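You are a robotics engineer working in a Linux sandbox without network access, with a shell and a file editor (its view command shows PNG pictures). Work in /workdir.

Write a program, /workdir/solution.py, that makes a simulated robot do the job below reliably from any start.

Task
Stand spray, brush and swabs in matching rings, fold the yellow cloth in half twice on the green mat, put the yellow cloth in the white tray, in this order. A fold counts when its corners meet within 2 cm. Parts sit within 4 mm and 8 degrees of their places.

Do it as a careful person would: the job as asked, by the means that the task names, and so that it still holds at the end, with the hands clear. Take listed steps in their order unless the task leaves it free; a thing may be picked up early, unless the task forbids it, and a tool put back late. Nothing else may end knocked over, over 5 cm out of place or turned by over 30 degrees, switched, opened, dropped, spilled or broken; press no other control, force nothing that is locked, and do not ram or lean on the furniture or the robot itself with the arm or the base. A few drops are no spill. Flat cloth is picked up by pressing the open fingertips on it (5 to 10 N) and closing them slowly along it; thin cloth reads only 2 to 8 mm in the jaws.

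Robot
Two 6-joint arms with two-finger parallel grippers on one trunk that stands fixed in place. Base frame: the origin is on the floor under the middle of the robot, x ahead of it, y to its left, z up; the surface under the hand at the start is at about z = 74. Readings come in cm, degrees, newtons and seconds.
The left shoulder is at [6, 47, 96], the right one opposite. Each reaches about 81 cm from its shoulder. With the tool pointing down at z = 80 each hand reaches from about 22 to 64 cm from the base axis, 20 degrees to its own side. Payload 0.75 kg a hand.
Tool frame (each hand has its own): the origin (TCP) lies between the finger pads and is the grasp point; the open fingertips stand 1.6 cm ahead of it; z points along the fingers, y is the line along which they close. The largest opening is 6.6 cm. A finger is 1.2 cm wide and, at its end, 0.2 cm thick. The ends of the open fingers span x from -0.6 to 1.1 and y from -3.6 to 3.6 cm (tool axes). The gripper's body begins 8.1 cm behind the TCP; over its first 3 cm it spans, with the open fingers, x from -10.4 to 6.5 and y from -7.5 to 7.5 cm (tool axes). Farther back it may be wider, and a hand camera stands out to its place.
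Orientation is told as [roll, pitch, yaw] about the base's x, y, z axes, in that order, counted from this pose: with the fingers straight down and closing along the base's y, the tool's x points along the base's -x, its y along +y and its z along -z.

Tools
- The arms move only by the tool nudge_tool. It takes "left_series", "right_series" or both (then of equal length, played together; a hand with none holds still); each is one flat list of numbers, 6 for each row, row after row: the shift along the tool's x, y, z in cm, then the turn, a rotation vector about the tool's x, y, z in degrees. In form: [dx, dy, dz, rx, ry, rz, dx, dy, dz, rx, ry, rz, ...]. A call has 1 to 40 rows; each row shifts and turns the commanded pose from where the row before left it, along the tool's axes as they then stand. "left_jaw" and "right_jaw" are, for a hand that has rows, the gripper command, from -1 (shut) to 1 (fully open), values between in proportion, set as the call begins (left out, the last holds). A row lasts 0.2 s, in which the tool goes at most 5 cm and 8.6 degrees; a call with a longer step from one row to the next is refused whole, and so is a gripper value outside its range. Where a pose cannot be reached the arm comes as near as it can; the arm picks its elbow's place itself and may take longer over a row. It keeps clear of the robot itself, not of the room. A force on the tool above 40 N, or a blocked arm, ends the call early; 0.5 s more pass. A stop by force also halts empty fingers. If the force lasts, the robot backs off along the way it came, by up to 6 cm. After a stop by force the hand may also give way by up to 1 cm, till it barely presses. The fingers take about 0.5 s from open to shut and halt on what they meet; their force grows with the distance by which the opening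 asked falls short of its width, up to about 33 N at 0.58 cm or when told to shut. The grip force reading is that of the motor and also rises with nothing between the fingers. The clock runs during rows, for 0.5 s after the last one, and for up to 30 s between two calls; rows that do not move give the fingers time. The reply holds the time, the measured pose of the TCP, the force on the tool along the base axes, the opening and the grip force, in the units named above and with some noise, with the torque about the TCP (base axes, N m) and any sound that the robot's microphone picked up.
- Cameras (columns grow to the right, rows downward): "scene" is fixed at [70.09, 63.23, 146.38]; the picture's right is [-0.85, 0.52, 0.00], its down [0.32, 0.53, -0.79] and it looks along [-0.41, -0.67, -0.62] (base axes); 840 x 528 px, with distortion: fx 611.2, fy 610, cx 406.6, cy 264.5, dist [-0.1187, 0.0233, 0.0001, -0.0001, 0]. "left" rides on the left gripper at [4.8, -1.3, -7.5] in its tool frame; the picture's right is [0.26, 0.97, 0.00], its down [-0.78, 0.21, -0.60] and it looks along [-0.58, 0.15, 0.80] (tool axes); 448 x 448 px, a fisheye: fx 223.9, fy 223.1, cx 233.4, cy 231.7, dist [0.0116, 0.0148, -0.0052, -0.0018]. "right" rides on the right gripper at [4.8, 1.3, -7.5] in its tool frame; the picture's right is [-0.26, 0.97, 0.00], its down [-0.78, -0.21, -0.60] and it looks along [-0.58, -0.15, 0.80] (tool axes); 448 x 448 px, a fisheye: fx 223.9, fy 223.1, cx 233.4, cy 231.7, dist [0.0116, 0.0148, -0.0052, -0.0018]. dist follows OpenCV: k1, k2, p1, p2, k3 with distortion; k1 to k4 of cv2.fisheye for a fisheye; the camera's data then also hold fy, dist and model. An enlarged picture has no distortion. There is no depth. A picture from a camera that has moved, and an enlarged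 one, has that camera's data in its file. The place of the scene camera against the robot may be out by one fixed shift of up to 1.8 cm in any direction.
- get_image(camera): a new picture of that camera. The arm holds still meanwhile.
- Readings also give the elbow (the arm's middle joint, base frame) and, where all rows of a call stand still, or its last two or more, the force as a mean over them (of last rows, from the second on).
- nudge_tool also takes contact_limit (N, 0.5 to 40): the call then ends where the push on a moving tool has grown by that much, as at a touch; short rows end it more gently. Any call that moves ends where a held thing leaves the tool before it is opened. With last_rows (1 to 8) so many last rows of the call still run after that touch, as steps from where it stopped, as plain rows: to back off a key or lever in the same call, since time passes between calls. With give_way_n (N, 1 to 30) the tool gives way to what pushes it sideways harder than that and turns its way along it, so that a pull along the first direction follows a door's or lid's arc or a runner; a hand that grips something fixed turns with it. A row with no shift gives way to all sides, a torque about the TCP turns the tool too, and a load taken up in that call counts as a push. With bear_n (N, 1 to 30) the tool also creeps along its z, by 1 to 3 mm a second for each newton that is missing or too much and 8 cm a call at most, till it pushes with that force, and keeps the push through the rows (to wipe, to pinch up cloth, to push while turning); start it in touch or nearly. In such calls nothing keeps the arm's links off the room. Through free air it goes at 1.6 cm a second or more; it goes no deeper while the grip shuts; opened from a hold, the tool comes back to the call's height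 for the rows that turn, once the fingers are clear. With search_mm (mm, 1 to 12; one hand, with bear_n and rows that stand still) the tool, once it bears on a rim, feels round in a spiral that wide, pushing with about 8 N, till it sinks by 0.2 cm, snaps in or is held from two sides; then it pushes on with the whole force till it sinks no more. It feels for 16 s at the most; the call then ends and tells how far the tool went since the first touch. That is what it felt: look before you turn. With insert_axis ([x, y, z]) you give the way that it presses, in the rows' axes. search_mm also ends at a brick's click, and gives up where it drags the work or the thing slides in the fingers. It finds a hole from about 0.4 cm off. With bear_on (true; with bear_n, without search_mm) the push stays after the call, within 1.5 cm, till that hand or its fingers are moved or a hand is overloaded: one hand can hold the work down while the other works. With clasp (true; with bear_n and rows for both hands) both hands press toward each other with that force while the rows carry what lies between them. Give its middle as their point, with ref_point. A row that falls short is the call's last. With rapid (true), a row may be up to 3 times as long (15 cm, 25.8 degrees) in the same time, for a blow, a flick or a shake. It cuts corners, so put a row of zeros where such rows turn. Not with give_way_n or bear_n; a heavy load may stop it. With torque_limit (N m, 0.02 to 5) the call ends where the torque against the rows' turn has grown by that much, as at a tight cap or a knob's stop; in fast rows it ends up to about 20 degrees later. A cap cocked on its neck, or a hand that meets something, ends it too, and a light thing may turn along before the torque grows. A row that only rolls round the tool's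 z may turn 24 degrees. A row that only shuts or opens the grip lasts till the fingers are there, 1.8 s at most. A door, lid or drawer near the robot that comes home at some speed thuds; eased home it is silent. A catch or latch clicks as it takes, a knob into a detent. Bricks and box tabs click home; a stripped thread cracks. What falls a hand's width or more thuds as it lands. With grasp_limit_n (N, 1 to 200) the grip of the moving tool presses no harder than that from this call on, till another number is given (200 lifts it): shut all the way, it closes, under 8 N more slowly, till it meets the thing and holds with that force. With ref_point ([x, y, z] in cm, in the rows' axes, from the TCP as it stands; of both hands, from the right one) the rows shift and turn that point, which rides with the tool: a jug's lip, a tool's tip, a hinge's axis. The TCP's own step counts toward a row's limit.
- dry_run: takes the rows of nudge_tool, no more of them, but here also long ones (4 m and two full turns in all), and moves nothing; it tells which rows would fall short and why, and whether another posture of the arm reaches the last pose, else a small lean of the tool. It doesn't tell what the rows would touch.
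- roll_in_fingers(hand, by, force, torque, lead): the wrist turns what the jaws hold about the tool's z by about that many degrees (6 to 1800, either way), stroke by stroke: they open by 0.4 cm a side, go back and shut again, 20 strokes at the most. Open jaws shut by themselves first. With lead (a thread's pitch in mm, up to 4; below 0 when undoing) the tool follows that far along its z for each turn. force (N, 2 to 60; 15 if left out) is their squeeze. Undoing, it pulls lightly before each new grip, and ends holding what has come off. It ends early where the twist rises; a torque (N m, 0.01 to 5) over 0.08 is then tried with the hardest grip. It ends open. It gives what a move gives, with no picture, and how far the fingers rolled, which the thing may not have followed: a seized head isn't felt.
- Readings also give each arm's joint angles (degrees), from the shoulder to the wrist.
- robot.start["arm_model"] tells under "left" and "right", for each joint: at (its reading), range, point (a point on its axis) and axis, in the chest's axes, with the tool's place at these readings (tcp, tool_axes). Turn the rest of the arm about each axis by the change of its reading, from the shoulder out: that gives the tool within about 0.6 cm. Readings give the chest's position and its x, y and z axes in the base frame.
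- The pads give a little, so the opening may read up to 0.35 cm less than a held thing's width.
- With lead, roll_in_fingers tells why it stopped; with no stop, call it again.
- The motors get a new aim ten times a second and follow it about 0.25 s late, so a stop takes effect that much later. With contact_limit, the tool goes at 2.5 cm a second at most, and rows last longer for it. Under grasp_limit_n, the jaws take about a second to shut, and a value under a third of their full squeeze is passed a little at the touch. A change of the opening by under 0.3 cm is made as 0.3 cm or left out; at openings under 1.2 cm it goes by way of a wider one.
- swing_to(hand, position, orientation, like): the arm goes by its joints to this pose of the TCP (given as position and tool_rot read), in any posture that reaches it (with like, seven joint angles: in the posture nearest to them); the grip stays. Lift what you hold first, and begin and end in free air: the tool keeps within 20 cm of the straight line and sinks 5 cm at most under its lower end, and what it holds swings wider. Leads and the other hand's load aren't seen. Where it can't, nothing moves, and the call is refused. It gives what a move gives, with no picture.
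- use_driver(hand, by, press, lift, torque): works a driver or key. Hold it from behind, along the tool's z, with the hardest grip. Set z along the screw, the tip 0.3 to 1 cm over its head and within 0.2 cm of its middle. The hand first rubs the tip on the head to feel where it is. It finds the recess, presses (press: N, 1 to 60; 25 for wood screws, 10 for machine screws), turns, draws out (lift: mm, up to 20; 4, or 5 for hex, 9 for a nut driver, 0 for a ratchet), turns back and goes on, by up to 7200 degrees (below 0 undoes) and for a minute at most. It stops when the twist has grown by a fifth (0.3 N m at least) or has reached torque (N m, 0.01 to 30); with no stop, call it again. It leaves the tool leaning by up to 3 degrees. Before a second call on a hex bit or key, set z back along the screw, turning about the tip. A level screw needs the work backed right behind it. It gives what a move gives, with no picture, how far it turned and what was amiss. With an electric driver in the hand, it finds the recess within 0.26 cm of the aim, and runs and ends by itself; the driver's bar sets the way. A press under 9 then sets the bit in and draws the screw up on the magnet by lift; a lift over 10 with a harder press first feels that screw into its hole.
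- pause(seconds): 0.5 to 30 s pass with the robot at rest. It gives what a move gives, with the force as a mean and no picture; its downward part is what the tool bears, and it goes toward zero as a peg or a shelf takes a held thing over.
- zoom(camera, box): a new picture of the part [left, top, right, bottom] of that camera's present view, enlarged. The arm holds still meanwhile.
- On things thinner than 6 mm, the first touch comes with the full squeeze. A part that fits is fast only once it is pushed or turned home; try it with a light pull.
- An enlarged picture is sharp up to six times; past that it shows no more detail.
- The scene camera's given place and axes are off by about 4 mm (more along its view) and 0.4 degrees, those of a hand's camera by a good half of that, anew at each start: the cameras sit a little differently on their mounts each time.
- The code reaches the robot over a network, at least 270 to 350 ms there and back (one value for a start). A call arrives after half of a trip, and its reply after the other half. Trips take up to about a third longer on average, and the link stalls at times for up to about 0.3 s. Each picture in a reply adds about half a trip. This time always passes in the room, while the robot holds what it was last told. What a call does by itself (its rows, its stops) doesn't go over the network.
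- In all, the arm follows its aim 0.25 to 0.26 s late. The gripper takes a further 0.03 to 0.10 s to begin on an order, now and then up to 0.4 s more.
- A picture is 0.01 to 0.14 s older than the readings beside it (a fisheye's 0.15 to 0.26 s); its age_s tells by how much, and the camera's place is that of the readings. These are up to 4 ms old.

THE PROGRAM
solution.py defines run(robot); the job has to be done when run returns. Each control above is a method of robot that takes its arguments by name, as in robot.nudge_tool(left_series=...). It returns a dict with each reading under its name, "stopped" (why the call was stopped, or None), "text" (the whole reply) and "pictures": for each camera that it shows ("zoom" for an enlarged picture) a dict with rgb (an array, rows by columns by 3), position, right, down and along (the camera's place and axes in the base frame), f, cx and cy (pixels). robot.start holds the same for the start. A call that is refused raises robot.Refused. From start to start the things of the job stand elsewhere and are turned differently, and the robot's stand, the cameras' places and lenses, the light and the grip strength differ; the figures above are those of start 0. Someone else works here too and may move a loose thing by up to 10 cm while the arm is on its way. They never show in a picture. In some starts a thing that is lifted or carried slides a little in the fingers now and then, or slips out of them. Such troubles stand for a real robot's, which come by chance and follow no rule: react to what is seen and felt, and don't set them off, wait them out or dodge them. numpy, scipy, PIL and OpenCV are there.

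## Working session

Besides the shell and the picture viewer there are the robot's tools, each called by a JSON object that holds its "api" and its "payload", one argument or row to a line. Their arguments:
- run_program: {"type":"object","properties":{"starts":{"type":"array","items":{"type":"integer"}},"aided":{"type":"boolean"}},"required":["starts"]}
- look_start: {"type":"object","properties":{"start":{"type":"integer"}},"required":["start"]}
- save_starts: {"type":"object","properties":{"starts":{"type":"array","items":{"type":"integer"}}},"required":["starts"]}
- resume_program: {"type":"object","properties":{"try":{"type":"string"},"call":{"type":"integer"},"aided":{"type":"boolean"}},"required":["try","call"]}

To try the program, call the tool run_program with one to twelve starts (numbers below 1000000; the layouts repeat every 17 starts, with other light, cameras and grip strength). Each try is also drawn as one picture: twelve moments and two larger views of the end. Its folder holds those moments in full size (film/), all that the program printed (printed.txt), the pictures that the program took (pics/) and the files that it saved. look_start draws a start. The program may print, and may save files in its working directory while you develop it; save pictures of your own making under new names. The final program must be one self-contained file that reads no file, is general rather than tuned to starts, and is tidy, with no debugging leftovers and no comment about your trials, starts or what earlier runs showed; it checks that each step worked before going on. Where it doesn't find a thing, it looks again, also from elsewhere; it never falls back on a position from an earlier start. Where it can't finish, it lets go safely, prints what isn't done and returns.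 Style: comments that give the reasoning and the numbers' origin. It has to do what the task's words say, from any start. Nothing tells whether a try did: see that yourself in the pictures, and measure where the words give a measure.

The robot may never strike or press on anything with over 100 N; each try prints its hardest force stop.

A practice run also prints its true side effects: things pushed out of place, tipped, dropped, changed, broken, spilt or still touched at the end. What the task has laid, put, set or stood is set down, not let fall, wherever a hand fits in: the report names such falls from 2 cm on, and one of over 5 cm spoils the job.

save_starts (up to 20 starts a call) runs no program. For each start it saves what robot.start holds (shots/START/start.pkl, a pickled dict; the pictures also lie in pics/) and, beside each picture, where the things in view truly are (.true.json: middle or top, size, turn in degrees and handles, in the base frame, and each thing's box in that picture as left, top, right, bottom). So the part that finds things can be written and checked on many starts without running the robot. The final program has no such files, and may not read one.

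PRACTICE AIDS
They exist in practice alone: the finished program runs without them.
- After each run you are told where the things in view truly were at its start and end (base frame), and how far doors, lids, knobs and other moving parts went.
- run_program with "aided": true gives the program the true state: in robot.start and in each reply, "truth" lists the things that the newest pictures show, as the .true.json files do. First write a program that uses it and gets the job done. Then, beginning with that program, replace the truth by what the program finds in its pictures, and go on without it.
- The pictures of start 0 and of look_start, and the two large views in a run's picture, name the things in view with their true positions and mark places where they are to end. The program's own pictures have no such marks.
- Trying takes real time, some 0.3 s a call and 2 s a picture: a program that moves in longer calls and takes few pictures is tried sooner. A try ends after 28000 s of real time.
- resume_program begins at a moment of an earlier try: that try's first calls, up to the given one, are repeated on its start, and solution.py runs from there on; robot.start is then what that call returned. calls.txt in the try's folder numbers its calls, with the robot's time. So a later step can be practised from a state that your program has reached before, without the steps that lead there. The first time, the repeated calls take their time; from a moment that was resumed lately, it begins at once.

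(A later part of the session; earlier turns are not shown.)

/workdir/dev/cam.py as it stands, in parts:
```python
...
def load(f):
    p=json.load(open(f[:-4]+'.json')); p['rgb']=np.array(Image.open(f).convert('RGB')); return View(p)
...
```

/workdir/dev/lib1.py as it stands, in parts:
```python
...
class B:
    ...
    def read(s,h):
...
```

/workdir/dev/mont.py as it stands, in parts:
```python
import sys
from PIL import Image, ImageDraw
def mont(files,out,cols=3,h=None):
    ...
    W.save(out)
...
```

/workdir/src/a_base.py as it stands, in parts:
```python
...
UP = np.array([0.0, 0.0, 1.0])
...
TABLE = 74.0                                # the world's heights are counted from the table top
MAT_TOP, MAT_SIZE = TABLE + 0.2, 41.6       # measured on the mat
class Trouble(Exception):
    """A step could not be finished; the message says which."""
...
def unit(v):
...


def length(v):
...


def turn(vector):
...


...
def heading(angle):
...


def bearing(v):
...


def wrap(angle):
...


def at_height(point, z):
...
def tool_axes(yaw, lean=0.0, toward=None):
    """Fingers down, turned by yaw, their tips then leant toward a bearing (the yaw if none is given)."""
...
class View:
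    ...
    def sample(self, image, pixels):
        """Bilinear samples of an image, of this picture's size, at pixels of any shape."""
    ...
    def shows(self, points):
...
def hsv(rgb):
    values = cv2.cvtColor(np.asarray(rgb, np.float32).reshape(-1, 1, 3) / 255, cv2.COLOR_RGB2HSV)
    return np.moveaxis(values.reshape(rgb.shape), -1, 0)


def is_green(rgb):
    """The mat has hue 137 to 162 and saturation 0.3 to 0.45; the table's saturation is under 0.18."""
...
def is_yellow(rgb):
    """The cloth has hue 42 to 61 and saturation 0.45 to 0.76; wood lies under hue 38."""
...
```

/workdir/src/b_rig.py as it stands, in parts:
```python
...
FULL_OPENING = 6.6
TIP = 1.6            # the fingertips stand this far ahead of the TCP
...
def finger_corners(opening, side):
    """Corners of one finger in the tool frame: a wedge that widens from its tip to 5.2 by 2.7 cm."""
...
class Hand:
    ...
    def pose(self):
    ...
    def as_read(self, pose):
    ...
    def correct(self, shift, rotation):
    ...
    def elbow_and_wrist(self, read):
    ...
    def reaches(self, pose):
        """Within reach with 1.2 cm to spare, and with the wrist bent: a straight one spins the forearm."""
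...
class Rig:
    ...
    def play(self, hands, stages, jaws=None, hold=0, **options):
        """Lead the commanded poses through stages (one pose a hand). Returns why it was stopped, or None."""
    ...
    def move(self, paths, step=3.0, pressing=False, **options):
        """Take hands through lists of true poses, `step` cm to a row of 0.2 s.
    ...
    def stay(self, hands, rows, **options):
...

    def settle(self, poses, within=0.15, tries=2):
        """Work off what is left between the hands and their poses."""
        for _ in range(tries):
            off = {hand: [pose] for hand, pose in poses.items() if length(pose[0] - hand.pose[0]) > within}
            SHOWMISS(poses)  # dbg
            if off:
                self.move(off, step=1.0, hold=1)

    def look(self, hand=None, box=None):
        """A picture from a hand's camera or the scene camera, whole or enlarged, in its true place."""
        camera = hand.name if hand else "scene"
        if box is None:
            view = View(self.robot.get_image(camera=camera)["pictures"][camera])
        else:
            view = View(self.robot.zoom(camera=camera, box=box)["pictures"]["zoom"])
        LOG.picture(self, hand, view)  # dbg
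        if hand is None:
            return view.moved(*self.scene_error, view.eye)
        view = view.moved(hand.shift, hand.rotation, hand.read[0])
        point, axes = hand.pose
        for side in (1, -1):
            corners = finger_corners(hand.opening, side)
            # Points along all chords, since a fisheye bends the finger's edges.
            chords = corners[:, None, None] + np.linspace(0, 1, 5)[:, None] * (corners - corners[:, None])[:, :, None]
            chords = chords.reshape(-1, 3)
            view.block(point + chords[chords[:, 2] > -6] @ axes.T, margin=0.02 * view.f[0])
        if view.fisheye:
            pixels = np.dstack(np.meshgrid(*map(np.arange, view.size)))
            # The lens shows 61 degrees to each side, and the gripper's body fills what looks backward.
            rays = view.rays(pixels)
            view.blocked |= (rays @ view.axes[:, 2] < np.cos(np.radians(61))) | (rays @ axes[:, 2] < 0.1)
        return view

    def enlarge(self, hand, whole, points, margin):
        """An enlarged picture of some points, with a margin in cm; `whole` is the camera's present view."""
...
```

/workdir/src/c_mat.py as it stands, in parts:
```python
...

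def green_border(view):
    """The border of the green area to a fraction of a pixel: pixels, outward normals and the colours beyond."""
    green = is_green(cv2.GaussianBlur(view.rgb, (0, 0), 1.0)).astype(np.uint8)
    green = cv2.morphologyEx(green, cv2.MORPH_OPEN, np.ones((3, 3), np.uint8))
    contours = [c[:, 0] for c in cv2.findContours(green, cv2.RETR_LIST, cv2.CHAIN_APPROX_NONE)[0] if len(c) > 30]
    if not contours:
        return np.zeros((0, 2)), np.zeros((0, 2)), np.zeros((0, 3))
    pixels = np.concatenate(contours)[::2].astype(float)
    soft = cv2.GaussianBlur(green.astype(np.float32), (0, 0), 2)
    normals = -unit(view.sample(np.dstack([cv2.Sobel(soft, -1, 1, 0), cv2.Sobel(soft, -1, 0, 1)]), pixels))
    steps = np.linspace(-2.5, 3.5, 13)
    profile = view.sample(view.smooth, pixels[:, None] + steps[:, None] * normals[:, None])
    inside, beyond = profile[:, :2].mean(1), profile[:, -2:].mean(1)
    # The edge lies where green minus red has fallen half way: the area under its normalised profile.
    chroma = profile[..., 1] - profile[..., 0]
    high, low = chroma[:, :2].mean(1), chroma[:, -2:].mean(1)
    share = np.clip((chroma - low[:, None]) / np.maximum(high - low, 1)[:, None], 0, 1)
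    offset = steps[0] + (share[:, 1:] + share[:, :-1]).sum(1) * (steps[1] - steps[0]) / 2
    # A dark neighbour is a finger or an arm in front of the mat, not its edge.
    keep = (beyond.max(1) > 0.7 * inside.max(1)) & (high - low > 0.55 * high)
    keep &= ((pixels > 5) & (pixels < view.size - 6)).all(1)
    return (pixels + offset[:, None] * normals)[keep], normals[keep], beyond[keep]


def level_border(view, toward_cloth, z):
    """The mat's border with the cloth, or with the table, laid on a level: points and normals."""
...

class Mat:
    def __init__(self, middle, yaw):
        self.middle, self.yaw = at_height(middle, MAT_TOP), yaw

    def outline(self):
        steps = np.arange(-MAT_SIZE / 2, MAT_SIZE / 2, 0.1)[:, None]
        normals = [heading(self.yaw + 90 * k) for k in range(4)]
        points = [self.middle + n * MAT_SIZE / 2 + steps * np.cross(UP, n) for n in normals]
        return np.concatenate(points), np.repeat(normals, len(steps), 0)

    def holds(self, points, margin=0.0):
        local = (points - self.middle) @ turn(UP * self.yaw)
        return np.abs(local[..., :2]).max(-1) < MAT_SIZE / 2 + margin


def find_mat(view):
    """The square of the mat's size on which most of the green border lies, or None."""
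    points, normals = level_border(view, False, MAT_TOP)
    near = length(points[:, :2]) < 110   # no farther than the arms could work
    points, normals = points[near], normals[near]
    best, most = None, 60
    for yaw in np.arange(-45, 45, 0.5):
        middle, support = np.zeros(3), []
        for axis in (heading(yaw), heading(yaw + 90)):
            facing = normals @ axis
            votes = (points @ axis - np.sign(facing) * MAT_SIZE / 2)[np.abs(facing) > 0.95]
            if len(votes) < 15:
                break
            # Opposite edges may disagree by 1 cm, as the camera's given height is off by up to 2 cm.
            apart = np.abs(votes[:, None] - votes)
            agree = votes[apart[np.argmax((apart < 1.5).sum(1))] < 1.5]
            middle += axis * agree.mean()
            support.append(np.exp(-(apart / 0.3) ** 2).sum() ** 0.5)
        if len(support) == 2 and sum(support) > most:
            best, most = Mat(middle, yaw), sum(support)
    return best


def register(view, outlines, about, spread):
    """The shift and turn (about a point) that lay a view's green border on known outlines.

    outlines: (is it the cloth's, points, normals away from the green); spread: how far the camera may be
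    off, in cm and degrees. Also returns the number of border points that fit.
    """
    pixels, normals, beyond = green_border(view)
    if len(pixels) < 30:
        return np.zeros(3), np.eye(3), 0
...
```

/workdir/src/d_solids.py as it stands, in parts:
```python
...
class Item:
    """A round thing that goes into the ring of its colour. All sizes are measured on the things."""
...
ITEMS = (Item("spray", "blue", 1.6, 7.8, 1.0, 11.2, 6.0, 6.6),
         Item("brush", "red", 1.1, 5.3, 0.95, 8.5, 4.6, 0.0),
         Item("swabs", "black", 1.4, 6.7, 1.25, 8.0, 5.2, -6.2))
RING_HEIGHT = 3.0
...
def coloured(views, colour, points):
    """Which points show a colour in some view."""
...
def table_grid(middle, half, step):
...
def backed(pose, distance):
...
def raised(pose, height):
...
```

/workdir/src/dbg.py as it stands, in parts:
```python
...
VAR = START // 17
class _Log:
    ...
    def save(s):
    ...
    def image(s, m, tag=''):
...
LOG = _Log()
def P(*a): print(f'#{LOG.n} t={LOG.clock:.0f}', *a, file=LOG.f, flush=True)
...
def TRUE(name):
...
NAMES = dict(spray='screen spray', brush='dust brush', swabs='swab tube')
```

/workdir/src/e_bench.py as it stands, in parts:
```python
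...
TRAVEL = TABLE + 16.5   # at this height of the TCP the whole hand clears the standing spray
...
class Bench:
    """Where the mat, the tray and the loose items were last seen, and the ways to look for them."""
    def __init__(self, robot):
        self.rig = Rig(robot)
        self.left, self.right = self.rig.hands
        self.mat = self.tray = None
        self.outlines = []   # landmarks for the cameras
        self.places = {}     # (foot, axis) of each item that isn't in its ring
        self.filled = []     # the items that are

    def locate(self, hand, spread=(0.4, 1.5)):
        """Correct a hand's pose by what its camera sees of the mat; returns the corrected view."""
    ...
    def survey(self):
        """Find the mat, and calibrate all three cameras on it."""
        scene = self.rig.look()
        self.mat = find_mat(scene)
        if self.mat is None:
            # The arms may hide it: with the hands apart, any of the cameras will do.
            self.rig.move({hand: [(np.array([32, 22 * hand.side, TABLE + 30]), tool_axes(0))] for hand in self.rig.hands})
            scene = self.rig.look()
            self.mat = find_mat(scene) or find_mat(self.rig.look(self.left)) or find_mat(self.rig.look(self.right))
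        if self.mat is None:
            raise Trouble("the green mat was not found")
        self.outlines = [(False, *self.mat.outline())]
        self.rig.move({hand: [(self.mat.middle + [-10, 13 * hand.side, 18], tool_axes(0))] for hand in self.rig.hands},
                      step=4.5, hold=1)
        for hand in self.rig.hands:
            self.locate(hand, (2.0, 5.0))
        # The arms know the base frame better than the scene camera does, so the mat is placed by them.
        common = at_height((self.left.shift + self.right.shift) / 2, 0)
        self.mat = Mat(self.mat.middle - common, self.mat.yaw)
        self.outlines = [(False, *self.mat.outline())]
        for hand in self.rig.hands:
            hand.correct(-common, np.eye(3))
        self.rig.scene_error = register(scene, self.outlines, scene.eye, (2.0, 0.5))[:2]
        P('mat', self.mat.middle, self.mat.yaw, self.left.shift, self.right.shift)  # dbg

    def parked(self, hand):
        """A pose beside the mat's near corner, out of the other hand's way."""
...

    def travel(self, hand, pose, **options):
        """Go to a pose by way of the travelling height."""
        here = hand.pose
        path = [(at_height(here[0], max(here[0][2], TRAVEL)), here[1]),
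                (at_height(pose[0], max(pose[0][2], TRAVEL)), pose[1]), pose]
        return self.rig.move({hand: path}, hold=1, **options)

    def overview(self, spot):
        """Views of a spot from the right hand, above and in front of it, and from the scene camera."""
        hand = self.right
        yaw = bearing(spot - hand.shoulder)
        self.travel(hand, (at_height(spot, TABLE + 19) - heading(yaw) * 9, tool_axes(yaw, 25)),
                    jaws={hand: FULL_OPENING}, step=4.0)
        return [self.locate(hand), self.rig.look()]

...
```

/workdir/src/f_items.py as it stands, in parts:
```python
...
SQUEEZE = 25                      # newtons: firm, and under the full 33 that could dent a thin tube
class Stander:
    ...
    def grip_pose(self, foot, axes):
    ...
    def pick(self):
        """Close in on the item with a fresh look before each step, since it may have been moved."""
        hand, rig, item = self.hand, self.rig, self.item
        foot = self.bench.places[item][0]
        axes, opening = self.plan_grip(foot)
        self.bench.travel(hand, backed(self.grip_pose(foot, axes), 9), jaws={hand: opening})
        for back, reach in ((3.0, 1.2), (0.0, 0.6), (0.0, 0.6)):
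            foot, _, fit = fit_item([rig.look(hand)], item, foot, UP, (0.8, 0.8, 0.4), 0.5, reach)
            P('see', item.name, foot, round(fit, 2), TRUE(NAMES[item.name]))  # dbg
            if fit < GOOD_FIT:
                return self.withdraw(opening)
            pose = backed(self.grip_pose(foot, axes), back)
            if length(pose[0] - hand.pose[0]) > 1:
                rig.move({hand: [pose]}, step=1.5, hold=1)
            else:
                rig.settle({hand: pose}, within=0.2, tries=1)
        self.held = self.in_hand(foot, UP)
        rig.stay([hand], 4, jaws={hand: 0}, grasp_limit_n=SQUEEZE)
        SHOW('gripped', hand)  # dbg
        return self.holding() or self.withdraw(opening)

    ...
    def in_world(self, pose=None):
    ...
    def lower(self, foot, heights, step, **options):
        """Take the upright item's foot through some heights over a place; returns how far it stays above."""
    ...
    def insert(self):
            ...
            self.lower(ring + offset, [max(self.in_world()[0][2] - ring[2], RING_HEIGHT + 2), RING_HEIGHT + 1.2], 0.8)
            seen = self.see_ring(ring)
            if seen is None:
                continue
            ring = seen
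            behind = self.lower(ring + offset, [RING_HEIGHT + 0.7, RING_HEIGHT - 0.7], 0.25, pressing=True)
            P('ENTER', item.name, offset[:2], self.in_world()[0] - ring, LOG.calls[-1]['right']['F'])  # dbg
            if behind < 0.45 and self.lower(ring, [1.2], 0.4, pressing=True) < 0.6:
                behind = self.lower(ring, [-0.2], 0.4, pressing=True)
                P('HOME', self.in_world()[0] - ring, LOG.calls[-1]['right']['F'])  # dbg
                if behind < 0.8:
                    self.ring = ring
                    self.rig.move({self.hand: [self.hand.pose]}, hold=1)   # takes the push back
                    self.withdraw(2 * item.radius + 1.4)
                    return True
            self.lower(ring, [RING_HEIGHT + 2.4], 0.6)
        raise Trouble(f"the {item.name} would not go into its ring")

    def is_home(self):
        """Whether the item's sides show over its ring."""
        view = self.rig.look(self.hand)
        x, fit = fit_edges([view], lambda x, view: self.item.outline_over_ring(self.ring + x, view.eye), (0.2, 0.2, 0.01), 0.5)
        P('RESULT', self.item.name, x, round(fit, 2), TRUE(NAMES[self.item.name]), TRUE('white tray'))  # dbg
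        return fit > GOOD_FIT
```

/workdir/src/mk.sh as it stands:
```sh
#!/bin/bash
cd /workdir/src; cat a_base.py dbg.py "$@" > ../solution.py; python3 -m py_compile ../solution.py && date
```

View /tmp/m.png

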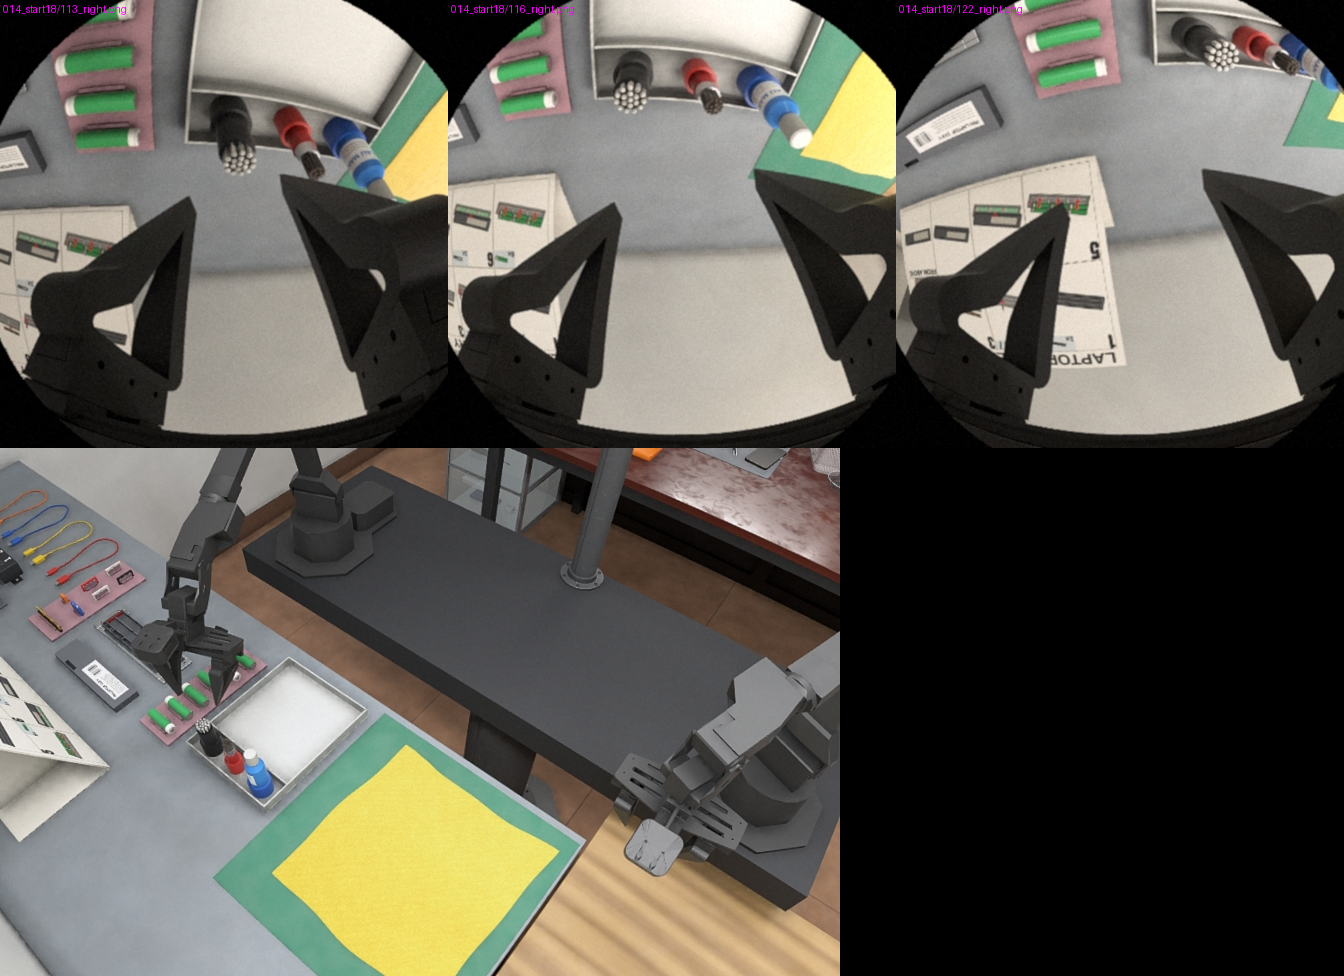

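```bash
cd /workdir/src; python3 - <<'E'
s=open('f_items.py').read()
a=s.index('    def is_home(self):')
s=s[:a]+'''    def is_home(self):
        """Whether the top of the item's body shows over its ring, seen from 30 degrees above the table."""
        hand, item = self.hand, self.item
        yaw = bearing(self.ring - hand.shoulder)
        self.bench.travel(hand, (at_height(self.ring, TABLE + 12) - heading(yaw) * 14, tool_axes(yaw, 30)),
                          jaws={hand: FULL_OPENING})
        top = self.ring + UP * (item.body - 0.5) + np.outer([-0.4, 0, 0.4], heading(yaw + 90))
        home = coloured([self.rig.look(hand)], item.colour, top)
        P('RESULT', self.item.name, home, TRUE(NAMES[self.item.name]), TRUE('white tray'))  # dbg
        return home.any()


'''
s=s.replace('''            if length(pose[0] - hand.pose[0]) > 1:
                rig.move({hand: [pose]}, step=1.5, hold=1)
            else:
                rig.settle({hand: pose}, within=0.2, tries=1)
''','''            if length(pose[0] - hand.pose[0]) > 1:
                rig.move({hand: [pose]}, step=1.5, hold=1)
            elif length(pose[0] - hand.pose[0]) > 0.4:
                # A short step gets lost in the joints' friction; coming down anew lands within 1 mm.
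                rig.move({hand: [backed(pose, 2), pose]}, step=1.0, hold=1)
''')
s=s.replace('''                behind = self.lower(ring, [-0.2], 0.4, pressing=True)
''','''                # If it sits high in the fingers, these stop over the rim and it slides down the last millimetres.
                tips = self.hand.pose[0] + finger_corners(self.hand.opening, 1) @ self.hand.pose[1].T
                lowest = max(RING_HEIGHT + 0.15 + self.in_world()[0][2] - tips[:, 2].min(), -0.2)
                behind = self.lower(ring, [lowest], 0.4, pressing=True)
''').replace("if behind < 0.8:","if behind + lowest < 1.2:")
open('f_items.py','w').write(s)
s=open('d_solids.py').read()
s=s.replace('Item("brush", "red", 1.1, 5.3, 0.95, 8.5, 4.6, 0.0)','Item("brush", "red", 1.1, 5.3, 0.95, 8.5, 4.9, 0.0)')
open('d_solids.py','w').write(s)
E
cd ..; python3 dev/mont.py /tmp/m.png 4 330 $(ls runs/007_start{85,136,17,170}/pics/*zoom.png | awk 'NR%3==0' ) $(ls runs/007_start{85,136,17,170}/pics/*zoom.png | awk 'NR%3==2' ); grep -h RESULT runs/007_start{85,136,17,170}/out.txt | cut -c1-220
```

```text
RESULT cloth [[28.1, 22.0, 74.3], [31.7, -10.2, 74.3], [28.7, -11.1, 74.3], [25.7, 19.3, 75.0]] open 0.58 top 75.8 dL [-2.4 -2.7] dR [-3.  -0.9] max 33.1
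RESULT cloth [[28.3, 21.9, 74.3], [31.9, -10.2, 74.3], [30.4, -6.8, 75.3], [31.6, 18.0, 76.4]] open 0.43 top 77.1 dL [ 3.3 -3.9] dR [-1.5  3.4] max 32.3
RESULT cloth [[28.1, 21.6, 74.3], [32.4, -10.5, 74.3], [31.5, -9.9, 75.4], [30.1, 20.4, 75.6]] open 0.54 top 75.6 dL [ 2.  -1.2] dR [-0.9  0.6] max 32.4
RESULT cloth [[28.4, 22.1, 74.3], [31.8, -10.1, 74.3], [62.1, -6.1, 74.3], [48.0, 12.7, 75.3]] open 0.9 top 75.9 dL [19.6 -9.4] dR [30.3  4. ] max 43.9
```

View /tmp/m.png

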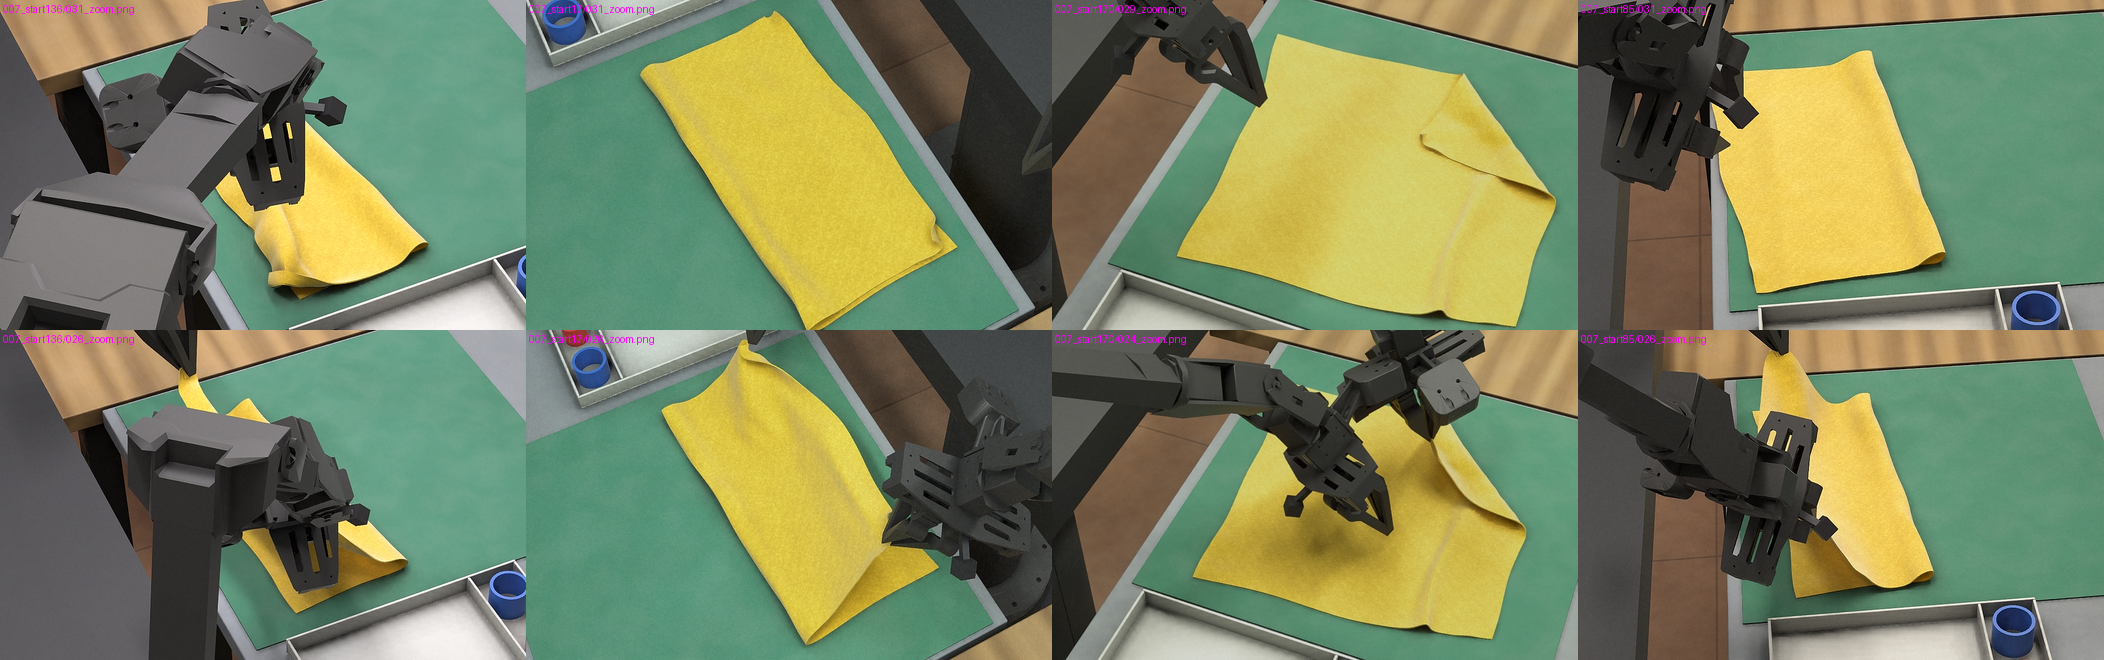

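```bash
cd /workdir; python3 - <<'E'
import json,glob,numpy as np
for s in range(17):
    T={}
    for f in glob.glob(f'shots/{s}/**/*.true.json',recursive=True):
        d=json.load(open(f)); d=d if isinstance(d,list) else d.get('things',d)
        for t in d: T[t['name']+('_top' if 'top' in t else '')]=t
    c=np.array(T['yellow cloth']['own_corners'])[:,:2]; m=T['green mat_top']['top']
    import pickle; st=pickle.load(open(f'shots/{s}/start.pkl','rb'))
    print(s,m[1],c.tolist(),np.round(st['pictures']['scene']['position']))
print(st['arm_model']['left']['range'])
E
```

```text
0 8.0 [[27.6, 22.0], [31.1, -10.2], [63.3, -7.4], [59.8, 24.8]] [ 70.  63. 146.]
1 8.0 [[29.6, 26.9], [29.3, -5.4], [61.6, -6.2], [61.8, 26.1]] [ 44.  68. 149.]
2 -2.0 [[31.9, 13.1], [35.9, -18.9], [68.0, -15.5], [64.0, 16.5]] [ 72.  54. 149.]
3 8.0 [[26.7, 22.7], [30.0, -9.4], [62.2, -6.9], [58.9, 25.3]] [  46. -119.  195.]
4 3.0 [[29.7, 21.9], [32.0, -10.4], [64.2, -8.8], [62.0, 23.4]] [  82. -102.  152.]
5 -2.0 [[29.2, 10.5], [35.2, -21.3], [67.0, -16.0], [61.1, 15.8]] [ 78. -79. 140.]
6 8.0 [[30.7, 19.5], [34.2, -12.6], [66.4, -9.7], [62.9, 22.4]] [ 69.  58. 154.]
7 8.0 [[32.6, 24.6], [32.7, -7.7], [65.0, -8.3], [64.9, 24.0]] [ 82.  44. 156.]
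8 8.0 [[28.0, 21.3], [30.7, -10.9], [62.9, -8.9], [60.3, 23.3]] [ 62.  56. 158.]
9 8.0 [[26.7, 25.9], [30.1, -6.2], [62.2, -3.5], [58.8, 28.6]] [ 56.  56. 159.]
10 8.0 [[27.6, 23.0], [29.9, -9.2], [62.2, -7.5], [59.8, 24.7]] [ 80. -92. 164.]
11 8.0 [[26.5, 21.6], [31.0, -10.4], [63.0, -6.6], [58.5, 25.4]] [ 13. -81. 179.]
12 8.0 [[30.0, 21.7], [34.9, -10.2], [66.9, -5.9], [62.0, 26.0]] [ 77. -96. 158.]
13 8.0 [[27.6, 21.0], [30.5, -11.2], [62.7, -9.0], [59.8, 23.2]] [ 81.  39. 160.]
14 8.0 [[28.2, 21.4], [31.5, -10.8], [63.7, -8.1], [60.4, 24.0]] [ 38. -84. 179.]
15 -2.0 [[29.2, 16.6], [30.3, -15.7], [62.6, -15.3], [61.5, 17.0]] [ 72. -76. 142.]
16 8.0 [[27.3, 21.2], [30.4, -11.0], [62.6, -8.6], [59.5, 23.6]] [ 74.  51. 157.]
[[-175.0, 175.0], [-104.0, 70.0], [0.0, 0.0], [2.0, 178.0], [-175.0, 175.0], [-105.0, 126.0], [-175.0, 175.0]]
```

```bash
cd /workdir/src; python3 - <<'E'
s=open('c_mat.py').read()
a=s.index('def green_border'); b=s.index('class Mat')
s=s[:a]+'''def border(view, matches, weights):
    """The border of one colour's area to a fraction of a pixel: pixels, outward normals, colours within and beyond.

    The weights on red, green and blue make a measure that is high on that colour and low on its neighbours.
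    """
    area = matches(cv2.GaussianBlur(view.rgb, (0, 0), 1.0)).astype(np.uint8)
    area = cv2.morphologyEx(area, cv2.MORPH_OPEN, np.ones((3, 3), np.uint8))
    contours = [c[:, 0] for c in cv2.findContours(area, cv2.RETR_LIST, cv2.CHAIN_APPROX_NONE)[0] if len(c) > 30]
    pixels = np.concatenate(contours + [np.zeros((1, 2))])[::2]
    soft = cv2.GaussianBlur(area.astype(np.float32), (0, 0), 2)
    normals = -unit(view.sample(np.dstack([cv2.Sobel(soft, -1, 1, 0), cv2.Sobel(soft, -1, 0, 1)]), pixels))
    steps = np.linspace(-2.5, 3.5, 13)
    profile = view.sample(view.smooth, pixels[:, None] + steps[:, None] * normals[:, None])
    # The edge lies where the measure has fallen half way: the area under its normalised profile.
    chroma = profile @ weights
    high, low = chroma[:, :2].mean(1), chroma[:, -2:].mean(1)
    share = np.clip((chroma - low[:, None]) / np.maximum(high - low, 1)[:, None], 0, 1)
    offset = steps[0] + (share[:, 1:] + share[:, :-1]).sum(1) * (steps[1] - steps[0]) / 2
    keep = (high - low > 0.55 * high) & ((pixels > 5) & (pixels < view.size - 6)).all(1)
    return ((pixels + offset[:, None] * normals)[keep], normals[keep],
            profile[keep, :2].mean(1), profile[keep, -2:].mean(1))


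def mat_border(view):
    """Where the green meets the grey table. A darker neighbour is a finger or an arm in front of the mat."""
    pixels, normals, within, beyond = border(view, is_green, np.array([-1.0, 1.0, 0.0]))
    keep = (beyond.max(1) > 0.7 * within.max(1)) & (hsv(beyond)[1] < 0.25)
    return pixels[keep], normals[keep]


def on_level(view, pixels, normals, z):
    """Border pixels and their normals, laid on a level."""
    points = view.on_level(pixels, z)
    return points, unit(np.cross(UP, view.on_level(pixels + normals[:, ::-1] * [-1, 1], z) - points))


'''+s[b:]
s=s.replace("points, normals = level_border(view, False, MAT_TOP)","points, normals = on_level(view, *mat_border(view), MAT_TOP)")
a=s.index('def register')
s=s[:a]+'''def register(view, mat, about, spread):
    """The shift and turn (about a point) that lay the mat's border in a view on its known outline.

    spread: how far the camera may be off, in cm and degrees. Also returns the number of points that fit.
    """
    pixels, normals = mat_border(view)
    rays, outward = view.rays(pixels), view.rays(pixels + normals)
    rays, outward = rays[rays[:, 2] < -0.15], outward[rays[:, 2] < -0.15]
    if len(rays) < 30:
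        return np.zeros(3), np.eye(3), 0
    points, lines = mat.outline()
    tree, prior, error = cKDTree(points), np.diag(np.repeat(spread, 3) ** -2.0), np.zeros(6)
    # Each round trusts only points within so many pixels of their line: wide first, then narrow.
    for scale in (25, 15, 10, 6, 4, 2.5, 1.5, 1, 1, 1):
        rotation = turn(error[3:])
        arm = rotation @ (view.eye - about)
        eye, ray, beside = about + arm + error[:3], rays @ rotation.T, outward @ rotation.T
        slant = np.maximum(-ray[:, 2], 0.03)
        apart, nearest = tree.query(eye + ray * ((eye[2] - MAT_TOP) / slant)[:, None])
        sight, normal = points[nearest] - eye, lines[nearest]
        # The miss is the ray's angle to the plane through the eye and the outline's tangent.
        plane = unit(np.cross(np.cross(UP, normal), sight))
        plane *= np.sign((plane * normal).sum(1))[:, None]
        distance = length(sight)[:, None]
        miss = (plane * ray).sum(1) * view.f[0]
        slopes = view.f[0] * np.c_[plane / distance, np.radians(np.cross(ray, plane) + np.cross(arm, plane) / distance)]
        same_side = (unit(beside - ray) * plane).sum(1) > 0.7
        close = apart < 3 * scale * distance[:, 0] / view.f[0] / slant + 0.1
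        weights = same_side * close / (1 + (miss / scale) ** 2) ** 2
        weighted = slopes.T * weights / (2 * scale) ** 2
        error -= np.linalg.solve(weighted @ slopes + prior, weighted @ miss + prior @ error)
    return error[:3], turn(error[3:]), int((weights > 0.25).sum())


'''
open('c_mat.py','w').write(s)
s=open('a_base.py').read()
s=s.replace('''    values = cv2.cvtColor(np.asarray(rgb, np.float32).reshape(-1, 1, 3) / 255, cv2.COLOR_RGB2HSV)
    return np.moveaxis(values.reshape(rgb.shape), -1, 0)''','''    values = np.asarray(rgb, np.float32).reshape(-1, 1, 3) / 255
    return np.moveaxis((cv2.cvtColor(values, cv2.COLOR_RGB2HSV) if len(values) else values).reshape(rgb.shape), -1, 0)''')
open('a_base.py','w').write(s)
s=open('e_bench.py').read()
s=s.replace("        self.outlines = []   # landmarks for the cameras\n","").replace("        self.outlines = [(False, *self.mat.outline())]\n","").replace("self.outlines","self.mat")
open('e_bench.py','w').write(s)
s=open('b_rig.py').read()
a=s.index('    def settle'); b=s.index('    def look')
s=s[:a]+'''    def push(self, shifts, rows, **options):
        """Shift the commands of hands that touch something, so that they keep their push."""
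        self.play(list(shifts), [[(hand.aim[0] + shift * (k + 1) / rows, hand.aim[1]) for hand, shift in shifts.items()]
                                 for k in range(rows)], **options)

'''+s[b:]
open('b_rig.py','w').write(s)
E
cat > g_cloth.py <<'E'
# ---------------------------------------------------------------- seeing the cloth

LAYER = 0.2   # the cloth's thickness


def cloth_border(view, z):
    """The cloth's outline in a view, laid on a level: points and outward normals."""
    pixels, normals, within, beyond = border(view, is_yellow, np.array([1.0, 0.0, -1.0]))
    points, normals = on_level(view, pixels, normals, z)
    # A dark grey neighbour is a finger or an arm in front of the cloth, not its edge.
    keep = view.shows(points + 0.3 * normals) & (is_green(beyond) | (beyond.max(1) > 0.45 * within.max(1)))
    return points[keep], normals[keep]


def cloth_outline(views, middle, z):
    """The outline of what is yellow in some view and green in none; None if that is no more than a scrap."""
    step, half = 0.2, 36
    grid = table_grid(middle, half, step) + UP * (z - TABLE)
    yellow, green = np.zeros((2, len(grid)), bool)
    for view in views:
        colours, shown = view.colours(grid), view.shows(grid)
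        yellow |= is_yellow(colours) & shown
        green |= is_green(colours) & shown
    side = round(len(grid) ** 0.5)
    area = cv2.morphologyEx((yellow & ~green).reshape(side, side).astype(np.uint8), cv2.MORPH_OPEN, np.ones((3, 3)))
    LOG.image(np.dstack([area * 255, yellow.reshape(side, side) * np.uint8(255), green.reshape(side, side) * np.uint8(100)]).transpose(1, 0, 2)[::-1, ::-1].copy(), 'map')  # dbg
    contour = max(cv2.findContours(area, cv2.RETR_EXTERNAL, cv2.CHAIN_APPROX_NONE)[0], key=cv2.contourArea, default=None)
    if contour is None or cv2.contourArea(contour) * step ** 2 < 80:
        return None
    return grid.reshape(side, side, 3)[contour[:, 0, 1], contour[:, 0, 0]]


class Sheet:
    """The cloth as it lies, open or folded: a four-sided figure.

    Its corners are counted from the near left one: near left, near right, far right, far left.
    """

    def __init__(self, outline):
        self.outline = outline
        yaw = (cv2.minAreaRect(outline[:, :2].astype(np.float32))[2] + 45) % 90 - 45
        self.away, self.left = heading(yaw), heading(yaw + 90)
        self.normals = [(a * self.away, b * self.left) for a, b in ((-1, 1), (-1, -1), (1, -1), (1, 1))]
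        self.corners = np.array([outline[np.argmax(outline @ (a + b))] for a, b in self.normals])
        self.middle = self.corners.mean(0)
        self.size = np.ptp(outline @ self.away), np.ptp(outline @ self.left)


def corner_in(view, guess, normals, reach):
    """Where two edges with about these normals meet near a guess; None if they don't show there."""
    points, outward = cloth_border(view, guess[2])
    corner = guess
    for band in (reach, reach, 0.7, 0.5, 0.5):
        shift = np.zeros(3)
        for normal, other in (normals, normals[::-1]):
            along, out = (corner - points) @ other, (points - corner) @ normal
            # The edges wave over a hand's length, so only their last 5 cm count.
            use = (outward @ normal > 0.8) & (np.abs(out) < band + 0.2 * along) & (along > 0.4) & (along < 5)
            if use.sum() < 5 or np.ptp(along[use]) < 1.2:
                return None
            shift += normal * np.polyfit(along[use], out[use], 1)[1]
        corner = corner + shift
    return corner


# ---------------------------------------------------------------- handling the cloth

def smooth_step(x):
    x = np.clip(x, 0, 1)
    return x * x * (3 - 2 * x)


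def mirrored(vector, normal):
    return vector - 2 * (vector @ normal) * normal


class Hold:
    """One hand's pinch at the cloth's rim, near a corner.

    The inner finger pins the cloth at `inset` from the corner; the outer one stands `width` from it toward
    `out`, on the mat, and pushes the rim up into the jaws.
    """

    def __init__(self, hand, corner, normals, inset, out, width, roll=1.5):
        self.hand, self.corner, self.normals = hand, corner, normals
        self.inset, self.out, self.width = inset, out, width
        radial = bearing(corner - hand.shoulder)
        self.yaw = min((bearing(out) + 90, bearing(out) - 90), key=lambda yaw: abs(wrap(yaw - radial)))
        # Both tips must touch, so the tool may lean only in the plane of its pads: as little as reach allows.
        for self.lean in range(0, 47, 2):
            self.axes = turn(np.cross(UP, out) * roll) @ tool_axes(self.yaw, self.lean)
            self.tip = np.array([min(0.06 * self.lean, 0.6), 0, TIP])   # leaning, a tip stands on its corner
            self.reachable = hand.reaches(self.over(0)) and hand.reaches(self.over(5))
            if self.reachable:
                break

    def pose(self, point, axes):
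        return point - axes @ self.tip, axes

    def over(self, height):
        middle = self.corner + self.inset + self.out * self.width / 2
        return self.pose(at_height(middle, MAT_TOP + height), self.axes)

    @property
    def point(self):
        """Where the fingertips are."""
        return self.hand.pose[0] + self.hand.pose[1] @ self.tip

    def see_corner(self, view, reach):
        corner = corner_in(view, self.corner, self.normals, reach)
        P('  corner', self.hand.name, corner, None if corner is None else corner - self.corner)  # dbg
        if corner is not None:
            self.corner = corner
        return corner is not None


class Folder:
    def __init__(self, bench):
        self.bench, self.rig = bench, bench.rig

    def see(self, layers):
        """The cloth from both hands, shut and well above it, and from the scene camera."""
        bench, rig = self.bench, self.rig
        bench.travel({hand: (bench.mat.middle + [-8, 13 * hand.side, 20], tool_axes(0)) for hand in rig.hands},
                     jaws={hand: 0 for hand in rig.hands}, step=4.0)
        views = [bench.locate(hand) for hand in rig.hands] + [rig.look()]
        outline = cloth_outline(views, bench.mat.middle, MAT_TOP + layers * LAYER)
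        if outline is None:
            raise Trouble("the yellow cloth was not found")
        sheet = Sheet(outline)
        P('sheet', sheet.corners[:, :2].round(1).tolist(), np.round(sheet.size, 1), TRUE('yellow cloth'))  # dbg
        return sheet

    def pinch(self, holds):
        """Pinch the cloth up with one or both hands. Tells whether each then holds some of it."""
        bench, rig, hands = self.bench, self.rig, [hold.hand for hold in holds]
        bench.travel({hold.hand: hold.over(6) for hold in holds}, jaws={hold.hand: hold.width for hold in holds})
        for hold in holds:
            hold.see_corner(bench.locate(hold.hand), 1.5)
        rig.move({hold.hand: [hold.over(2)] for hold in holds}, step=1.5, hold=1)
        for hold in holds:
            hold.see_corner(rig.look(hold.hand), 0.8)
        rig.move({hold.hand: [hold.over(1), hold.over(-0.1)] for hold in holds}, step=0.5, pressing=True)
        rig.stay(hands, 8, bear_n=7)
        for hold in holds:
            # The tips stand on the mat, which tells the hand's height better than its camera did.
            P('  touch', hold.hand.name, hold.point[2] - MAT_TOP, LOG.calls[-1][hold.hand.name]['F'])  # dbg
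            hold.hand.correct(UP * (MAT_TOP + 0.05 - hold.point[2]), np.eye(3))
            hold.see_corner(rig.look(hold.hand), 0.8)
            P('  inset', hold.hand.name, hold.inset, hold.point - hold.out * hold.width / 2 - hold.corner)  # dbg
            hold.inset = at_height(hold.point - hold.out * hold.width / 2 - hold.corner, 0)
        # The jaws shut a centimetre at a time while the hand follows, so that the inner finger stays put.
        opening = holds[0].width
        while opening > 0:
            narrower = opening - 1 if opening > 2.25 else 0
            rig.push({hold.hand: -hold.out * (opening - max(narrower, 0.4)) / 2 for hold in holds}, 2,
                     jaws={hand: narrower for hand in hands}, bear_n=7, grasp_limit_n=SQUEEZE)
            opening = narrower
        rig.stay(hands, 2, jaws={hand: 0 for hand in hands})
        # Bearing has crept the command along the fingers by an unknown length; it is taken back in steps.
        for _ in range(6):
            down = [hold.hand for hold in holds if hold.point[2] < MAT_TOP + 0.45]
            if down:
                rig.move({hand: [backed(hand.pose, 0.9)] for hand in down}, step=0.9)
        P('PINCHED', [(hold.hand.name, hold.lean, hold.hand.opening, hold.point - hold.corner - hold.inset) for hold in holds])  # dbg
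        return all(hand.opening > 0.05 for hand in hands)


E
python3 - <<'E'
s=open('/workdir/src/e_bench.py').read()
a=s.index('    def travel'); b=s.index('    def overview(')
s=s[:a]+'''    def travel(self, poses, **options):
        """Take hands to poses by way of the travelling height."""
        def lifted(pose):
            return at_height(pose[0], max(pose[0][2], TRAVEL)), pose[1]

        return self.rig.move({hand: [lifted(hand.pose), lifted(pose), pose] for hand, pose in poses.items()},
                             hold=1, **options)

'''+s[b:]
s=s.replace("self.travel(hand, (at_height(spot, TABLE + 19) - heading(yaw) * 9, tool_axes(yaw, 25)),","self.travel({hand: (at_height(spot, TABLE + 19) - heading(yaw) * 9, tool_axes(yaw, 25))},")
open('/workdir/src/e_bench.py','w').write(s)
s=open('/workdir/src/f_items.py').read()
s=s.replace("self.bench.travel(hand, backed(self.grip_pose(foot, axes), 9), jaws","self.bench.travel({hand: backed(self.grip_pose(foot, axes), 9)}, jaws")
s=s.replace("self.bench.travel(hand, (at_height(self.ring, TABLE + 12) - heading(yaw) * 14, tool_axes(yaw, 30)),","self.bench.travel({hand: (at_height(self.ring, TABLE + 12) - heading(yaw) * 14, tool_axes(yaw, 30))},")
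open('/workdir/src/f_items.py','w').write(s)
E
cat > x_fold.py <<'E'
def CLOTH(rig, tag):
    v = rig.look(); c = np.array(TRUE('yellow cloth')); t = LOG.truth['yellow cloth']
    mid = np.array(t['centre']) if 'centre' in t else c.mean(0)
    rig.enlarge(None, v, [mid], 17)
    P(tag, c.tolist(), 'top', t['top_z'], 'dL', (c[3] - c[0]).round(1), 'dR', (c[2] - c[1]).round(1), 'dB', (c[0] - c[1]).round(1), 'max %.1f' % max(length(a - b) for a in c for b in c))
    return c

def lay(F, holds, targets, across_fold, V, layers):
    """across_fold: unit vector from the fold line toward the side that is lifted."""
    rig, bench = F.rig, F.bench
    hands = [h.hand for h in holds]
    def path(hold, target):
        start, end = hold.point, at_height(target + mirrored(hold.inset, across_fold), MAT_TOP + layers * LAYER + V['z'])
        twist = -2 * wrap(bearing(hold.out) - bearing(across_fold))
        outward = mirrored(hold.out, across_fold)
        lean0, lean1 = heading(hold.yaw) * hold.lean, -outward * V['te']
        poses = []
        for s in np.linspace(0, 1, 25)[1:]:
            f = (1 - np.cos(np.pi * s)) / 2
            point = start + f * (end - start) + UP * V['H'] * (4 * f * (1 - f)) ** V['p']
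            lean = lean0 + f * (lean1 - lean0); radial = unit(at_height(point - hold.hand.shoulder, 0))
            for extra in range(0, 60, 1):
                l = lean + radial * extra
                pose = hold.pose(point, tool_axes(hold.yaw + twist * smooth_step((s - 0.1) / 0.7), length(l), bearing(l)))
                if length(hold.hand.elbow_and_wrist(hold.hand.as_read(pose))[1] - hold.hand.shoulder) < 59.2: break
            poses.append(pose)
        P('  end lean', l, 'target', end)
        return poses, outward
    plans = [path(h, t) for h, t in zip(holds, targets)]
    rig.move({h.hand: p[0][:12] for h, p in zip(holds, plans)}, step=2.0)
    CLOTH(rig, '  mid')
    rig.move({h.hand: p[0][12:20] for h, p in zip(holds, plans)}, step=2.0, hold=1)
    for h, t, p in zip(holds, targets, plans):
        view = bench.locate(h.hand)
        c = corner_in(view, at_height(t, MAT_TOP + LAYER), [mirrored(n, across_fold) for n in h.normals], 1.5)
        P('  bottom', h.hand.name, t, c)
    CLOTH(rig, '  pre')
    rig.move({h.hand: p[0][20:] for h, p in zip(holds, plans)}, step=0.8, hold=1, pressing=True)
    for h in holds: P('  at', h.hand.name, h.point, h.hand.opening, LOG.calls[-1][h.hand.name]['F'])
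    CLOTH(rig, '  end')
    W = V['open']
    rig.push({h.hand: p[1] * W / 2 * V['follow'] for h, p in zip(holds, plans)}, 4, jaws={h: W for h in hands})
    CLOTH(rig, '  open')
    if V['wipe']:
        rig.move({h.hand: [raised(h.hand.pose, V['wipe'][0]), (h.hand.pose[0] + UP * V['wipe'][0] + p[1] * V['wipe'][1], h.hand.pose[1])] for h, p in zip(holds, plans)}, step=0.8)
    rig.move({h.hand: [raised(h.hand.pose, 4)] for h in holds}, step=1.0)

VARS = [dict(te=0, z=0.0, open=4.5, follow=1, wipe=None), dict(te=0, z=0.2, open=3.0, follow=1, wipe=(0.7, 4)),
        dict(te=25, z=0.7, open=2.0, follow=0, wipe=(1.5, 3)), dict(te=15, z=0.3, open=1.5, follow=0, wipe=(0.5, 5))]

def run(robot):
    robot = LOG.wrap(robot)
    try:
        V = dict(phi=55, d=3.0, H=10.5, p=0.7); V.update(VARS[VAR % len(VARS)]); P(V)
        bench = Bench(robot); bench.survey(); rig = bench.rig
        F = Folder(bench); sheet = F.see(1); c0 = np.array(TRUE('yellow cloth'))
        holds = []
        for hand, k in ((bench.left, 3), (bench.right, 2)):
            out = heading(bearing(sheet.away) + hand.side * V['phi'])
            holds.append(Hold(hand, sheet.corners[k], sheet.normals[k], -out * V['d'], out, V['d'] + 1))
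        if not F.pinch(holds): return
        lay(F, holds, sheet.corners[:2], sheet.away, V, 2)
        sheet = F.see(2); c = CLOTH(rig, 'FOLD1'); P('shift', (c - c0)[:2].round(1).tolist())
        bench.travel({bench.right: bench.parked(bench.right)})
        a = (8, 5.5, 3)[VAR // 4 % 3]; P('a', a)
        # the left end, a cm from the near edge
        edge = sheet.outline[np.abs((sheet.outline - sheet.corners[0]) @ sheet.away - a) < 0.7]
        edge = edge[np.argmax(edge @ sheet.left)]
        hold = Hold(bench.left, sheet.corners[0], sheet.normals[0], at_height(edge - sheet.left * 3.5 - sheet.corners[0], 0), sheet.left, 4.5, roll=3)
        if not F.pinch([hold]): return
        lay(F, [hold], sheet.corners[1:2], unit(sheet.corners[0] - sheet.corners[1]), V, 4)
        sheet = F.see(4); c = CLOTH(rig, 'FOLD2')
    except Exception as e:
        import traceback; P('TROUBLE', traceback.format_exc()[-900:])
    finally:
        LOG.save()
E
./mk.sh b_rig.py c_mat.py d_solids.py e_bench.py f_items.py g_cloth.py x_fold.py; python3 -c "print([17*v+l for v,l in zip(range(12),[0,7,4,8, 13,0,7,4, 15,8,0,7])])"
```

```text
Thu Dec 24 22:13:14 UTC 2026
[0, 24, 38, 59, 81, 85, 109, 123, 151, 161, 170, 194]
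```

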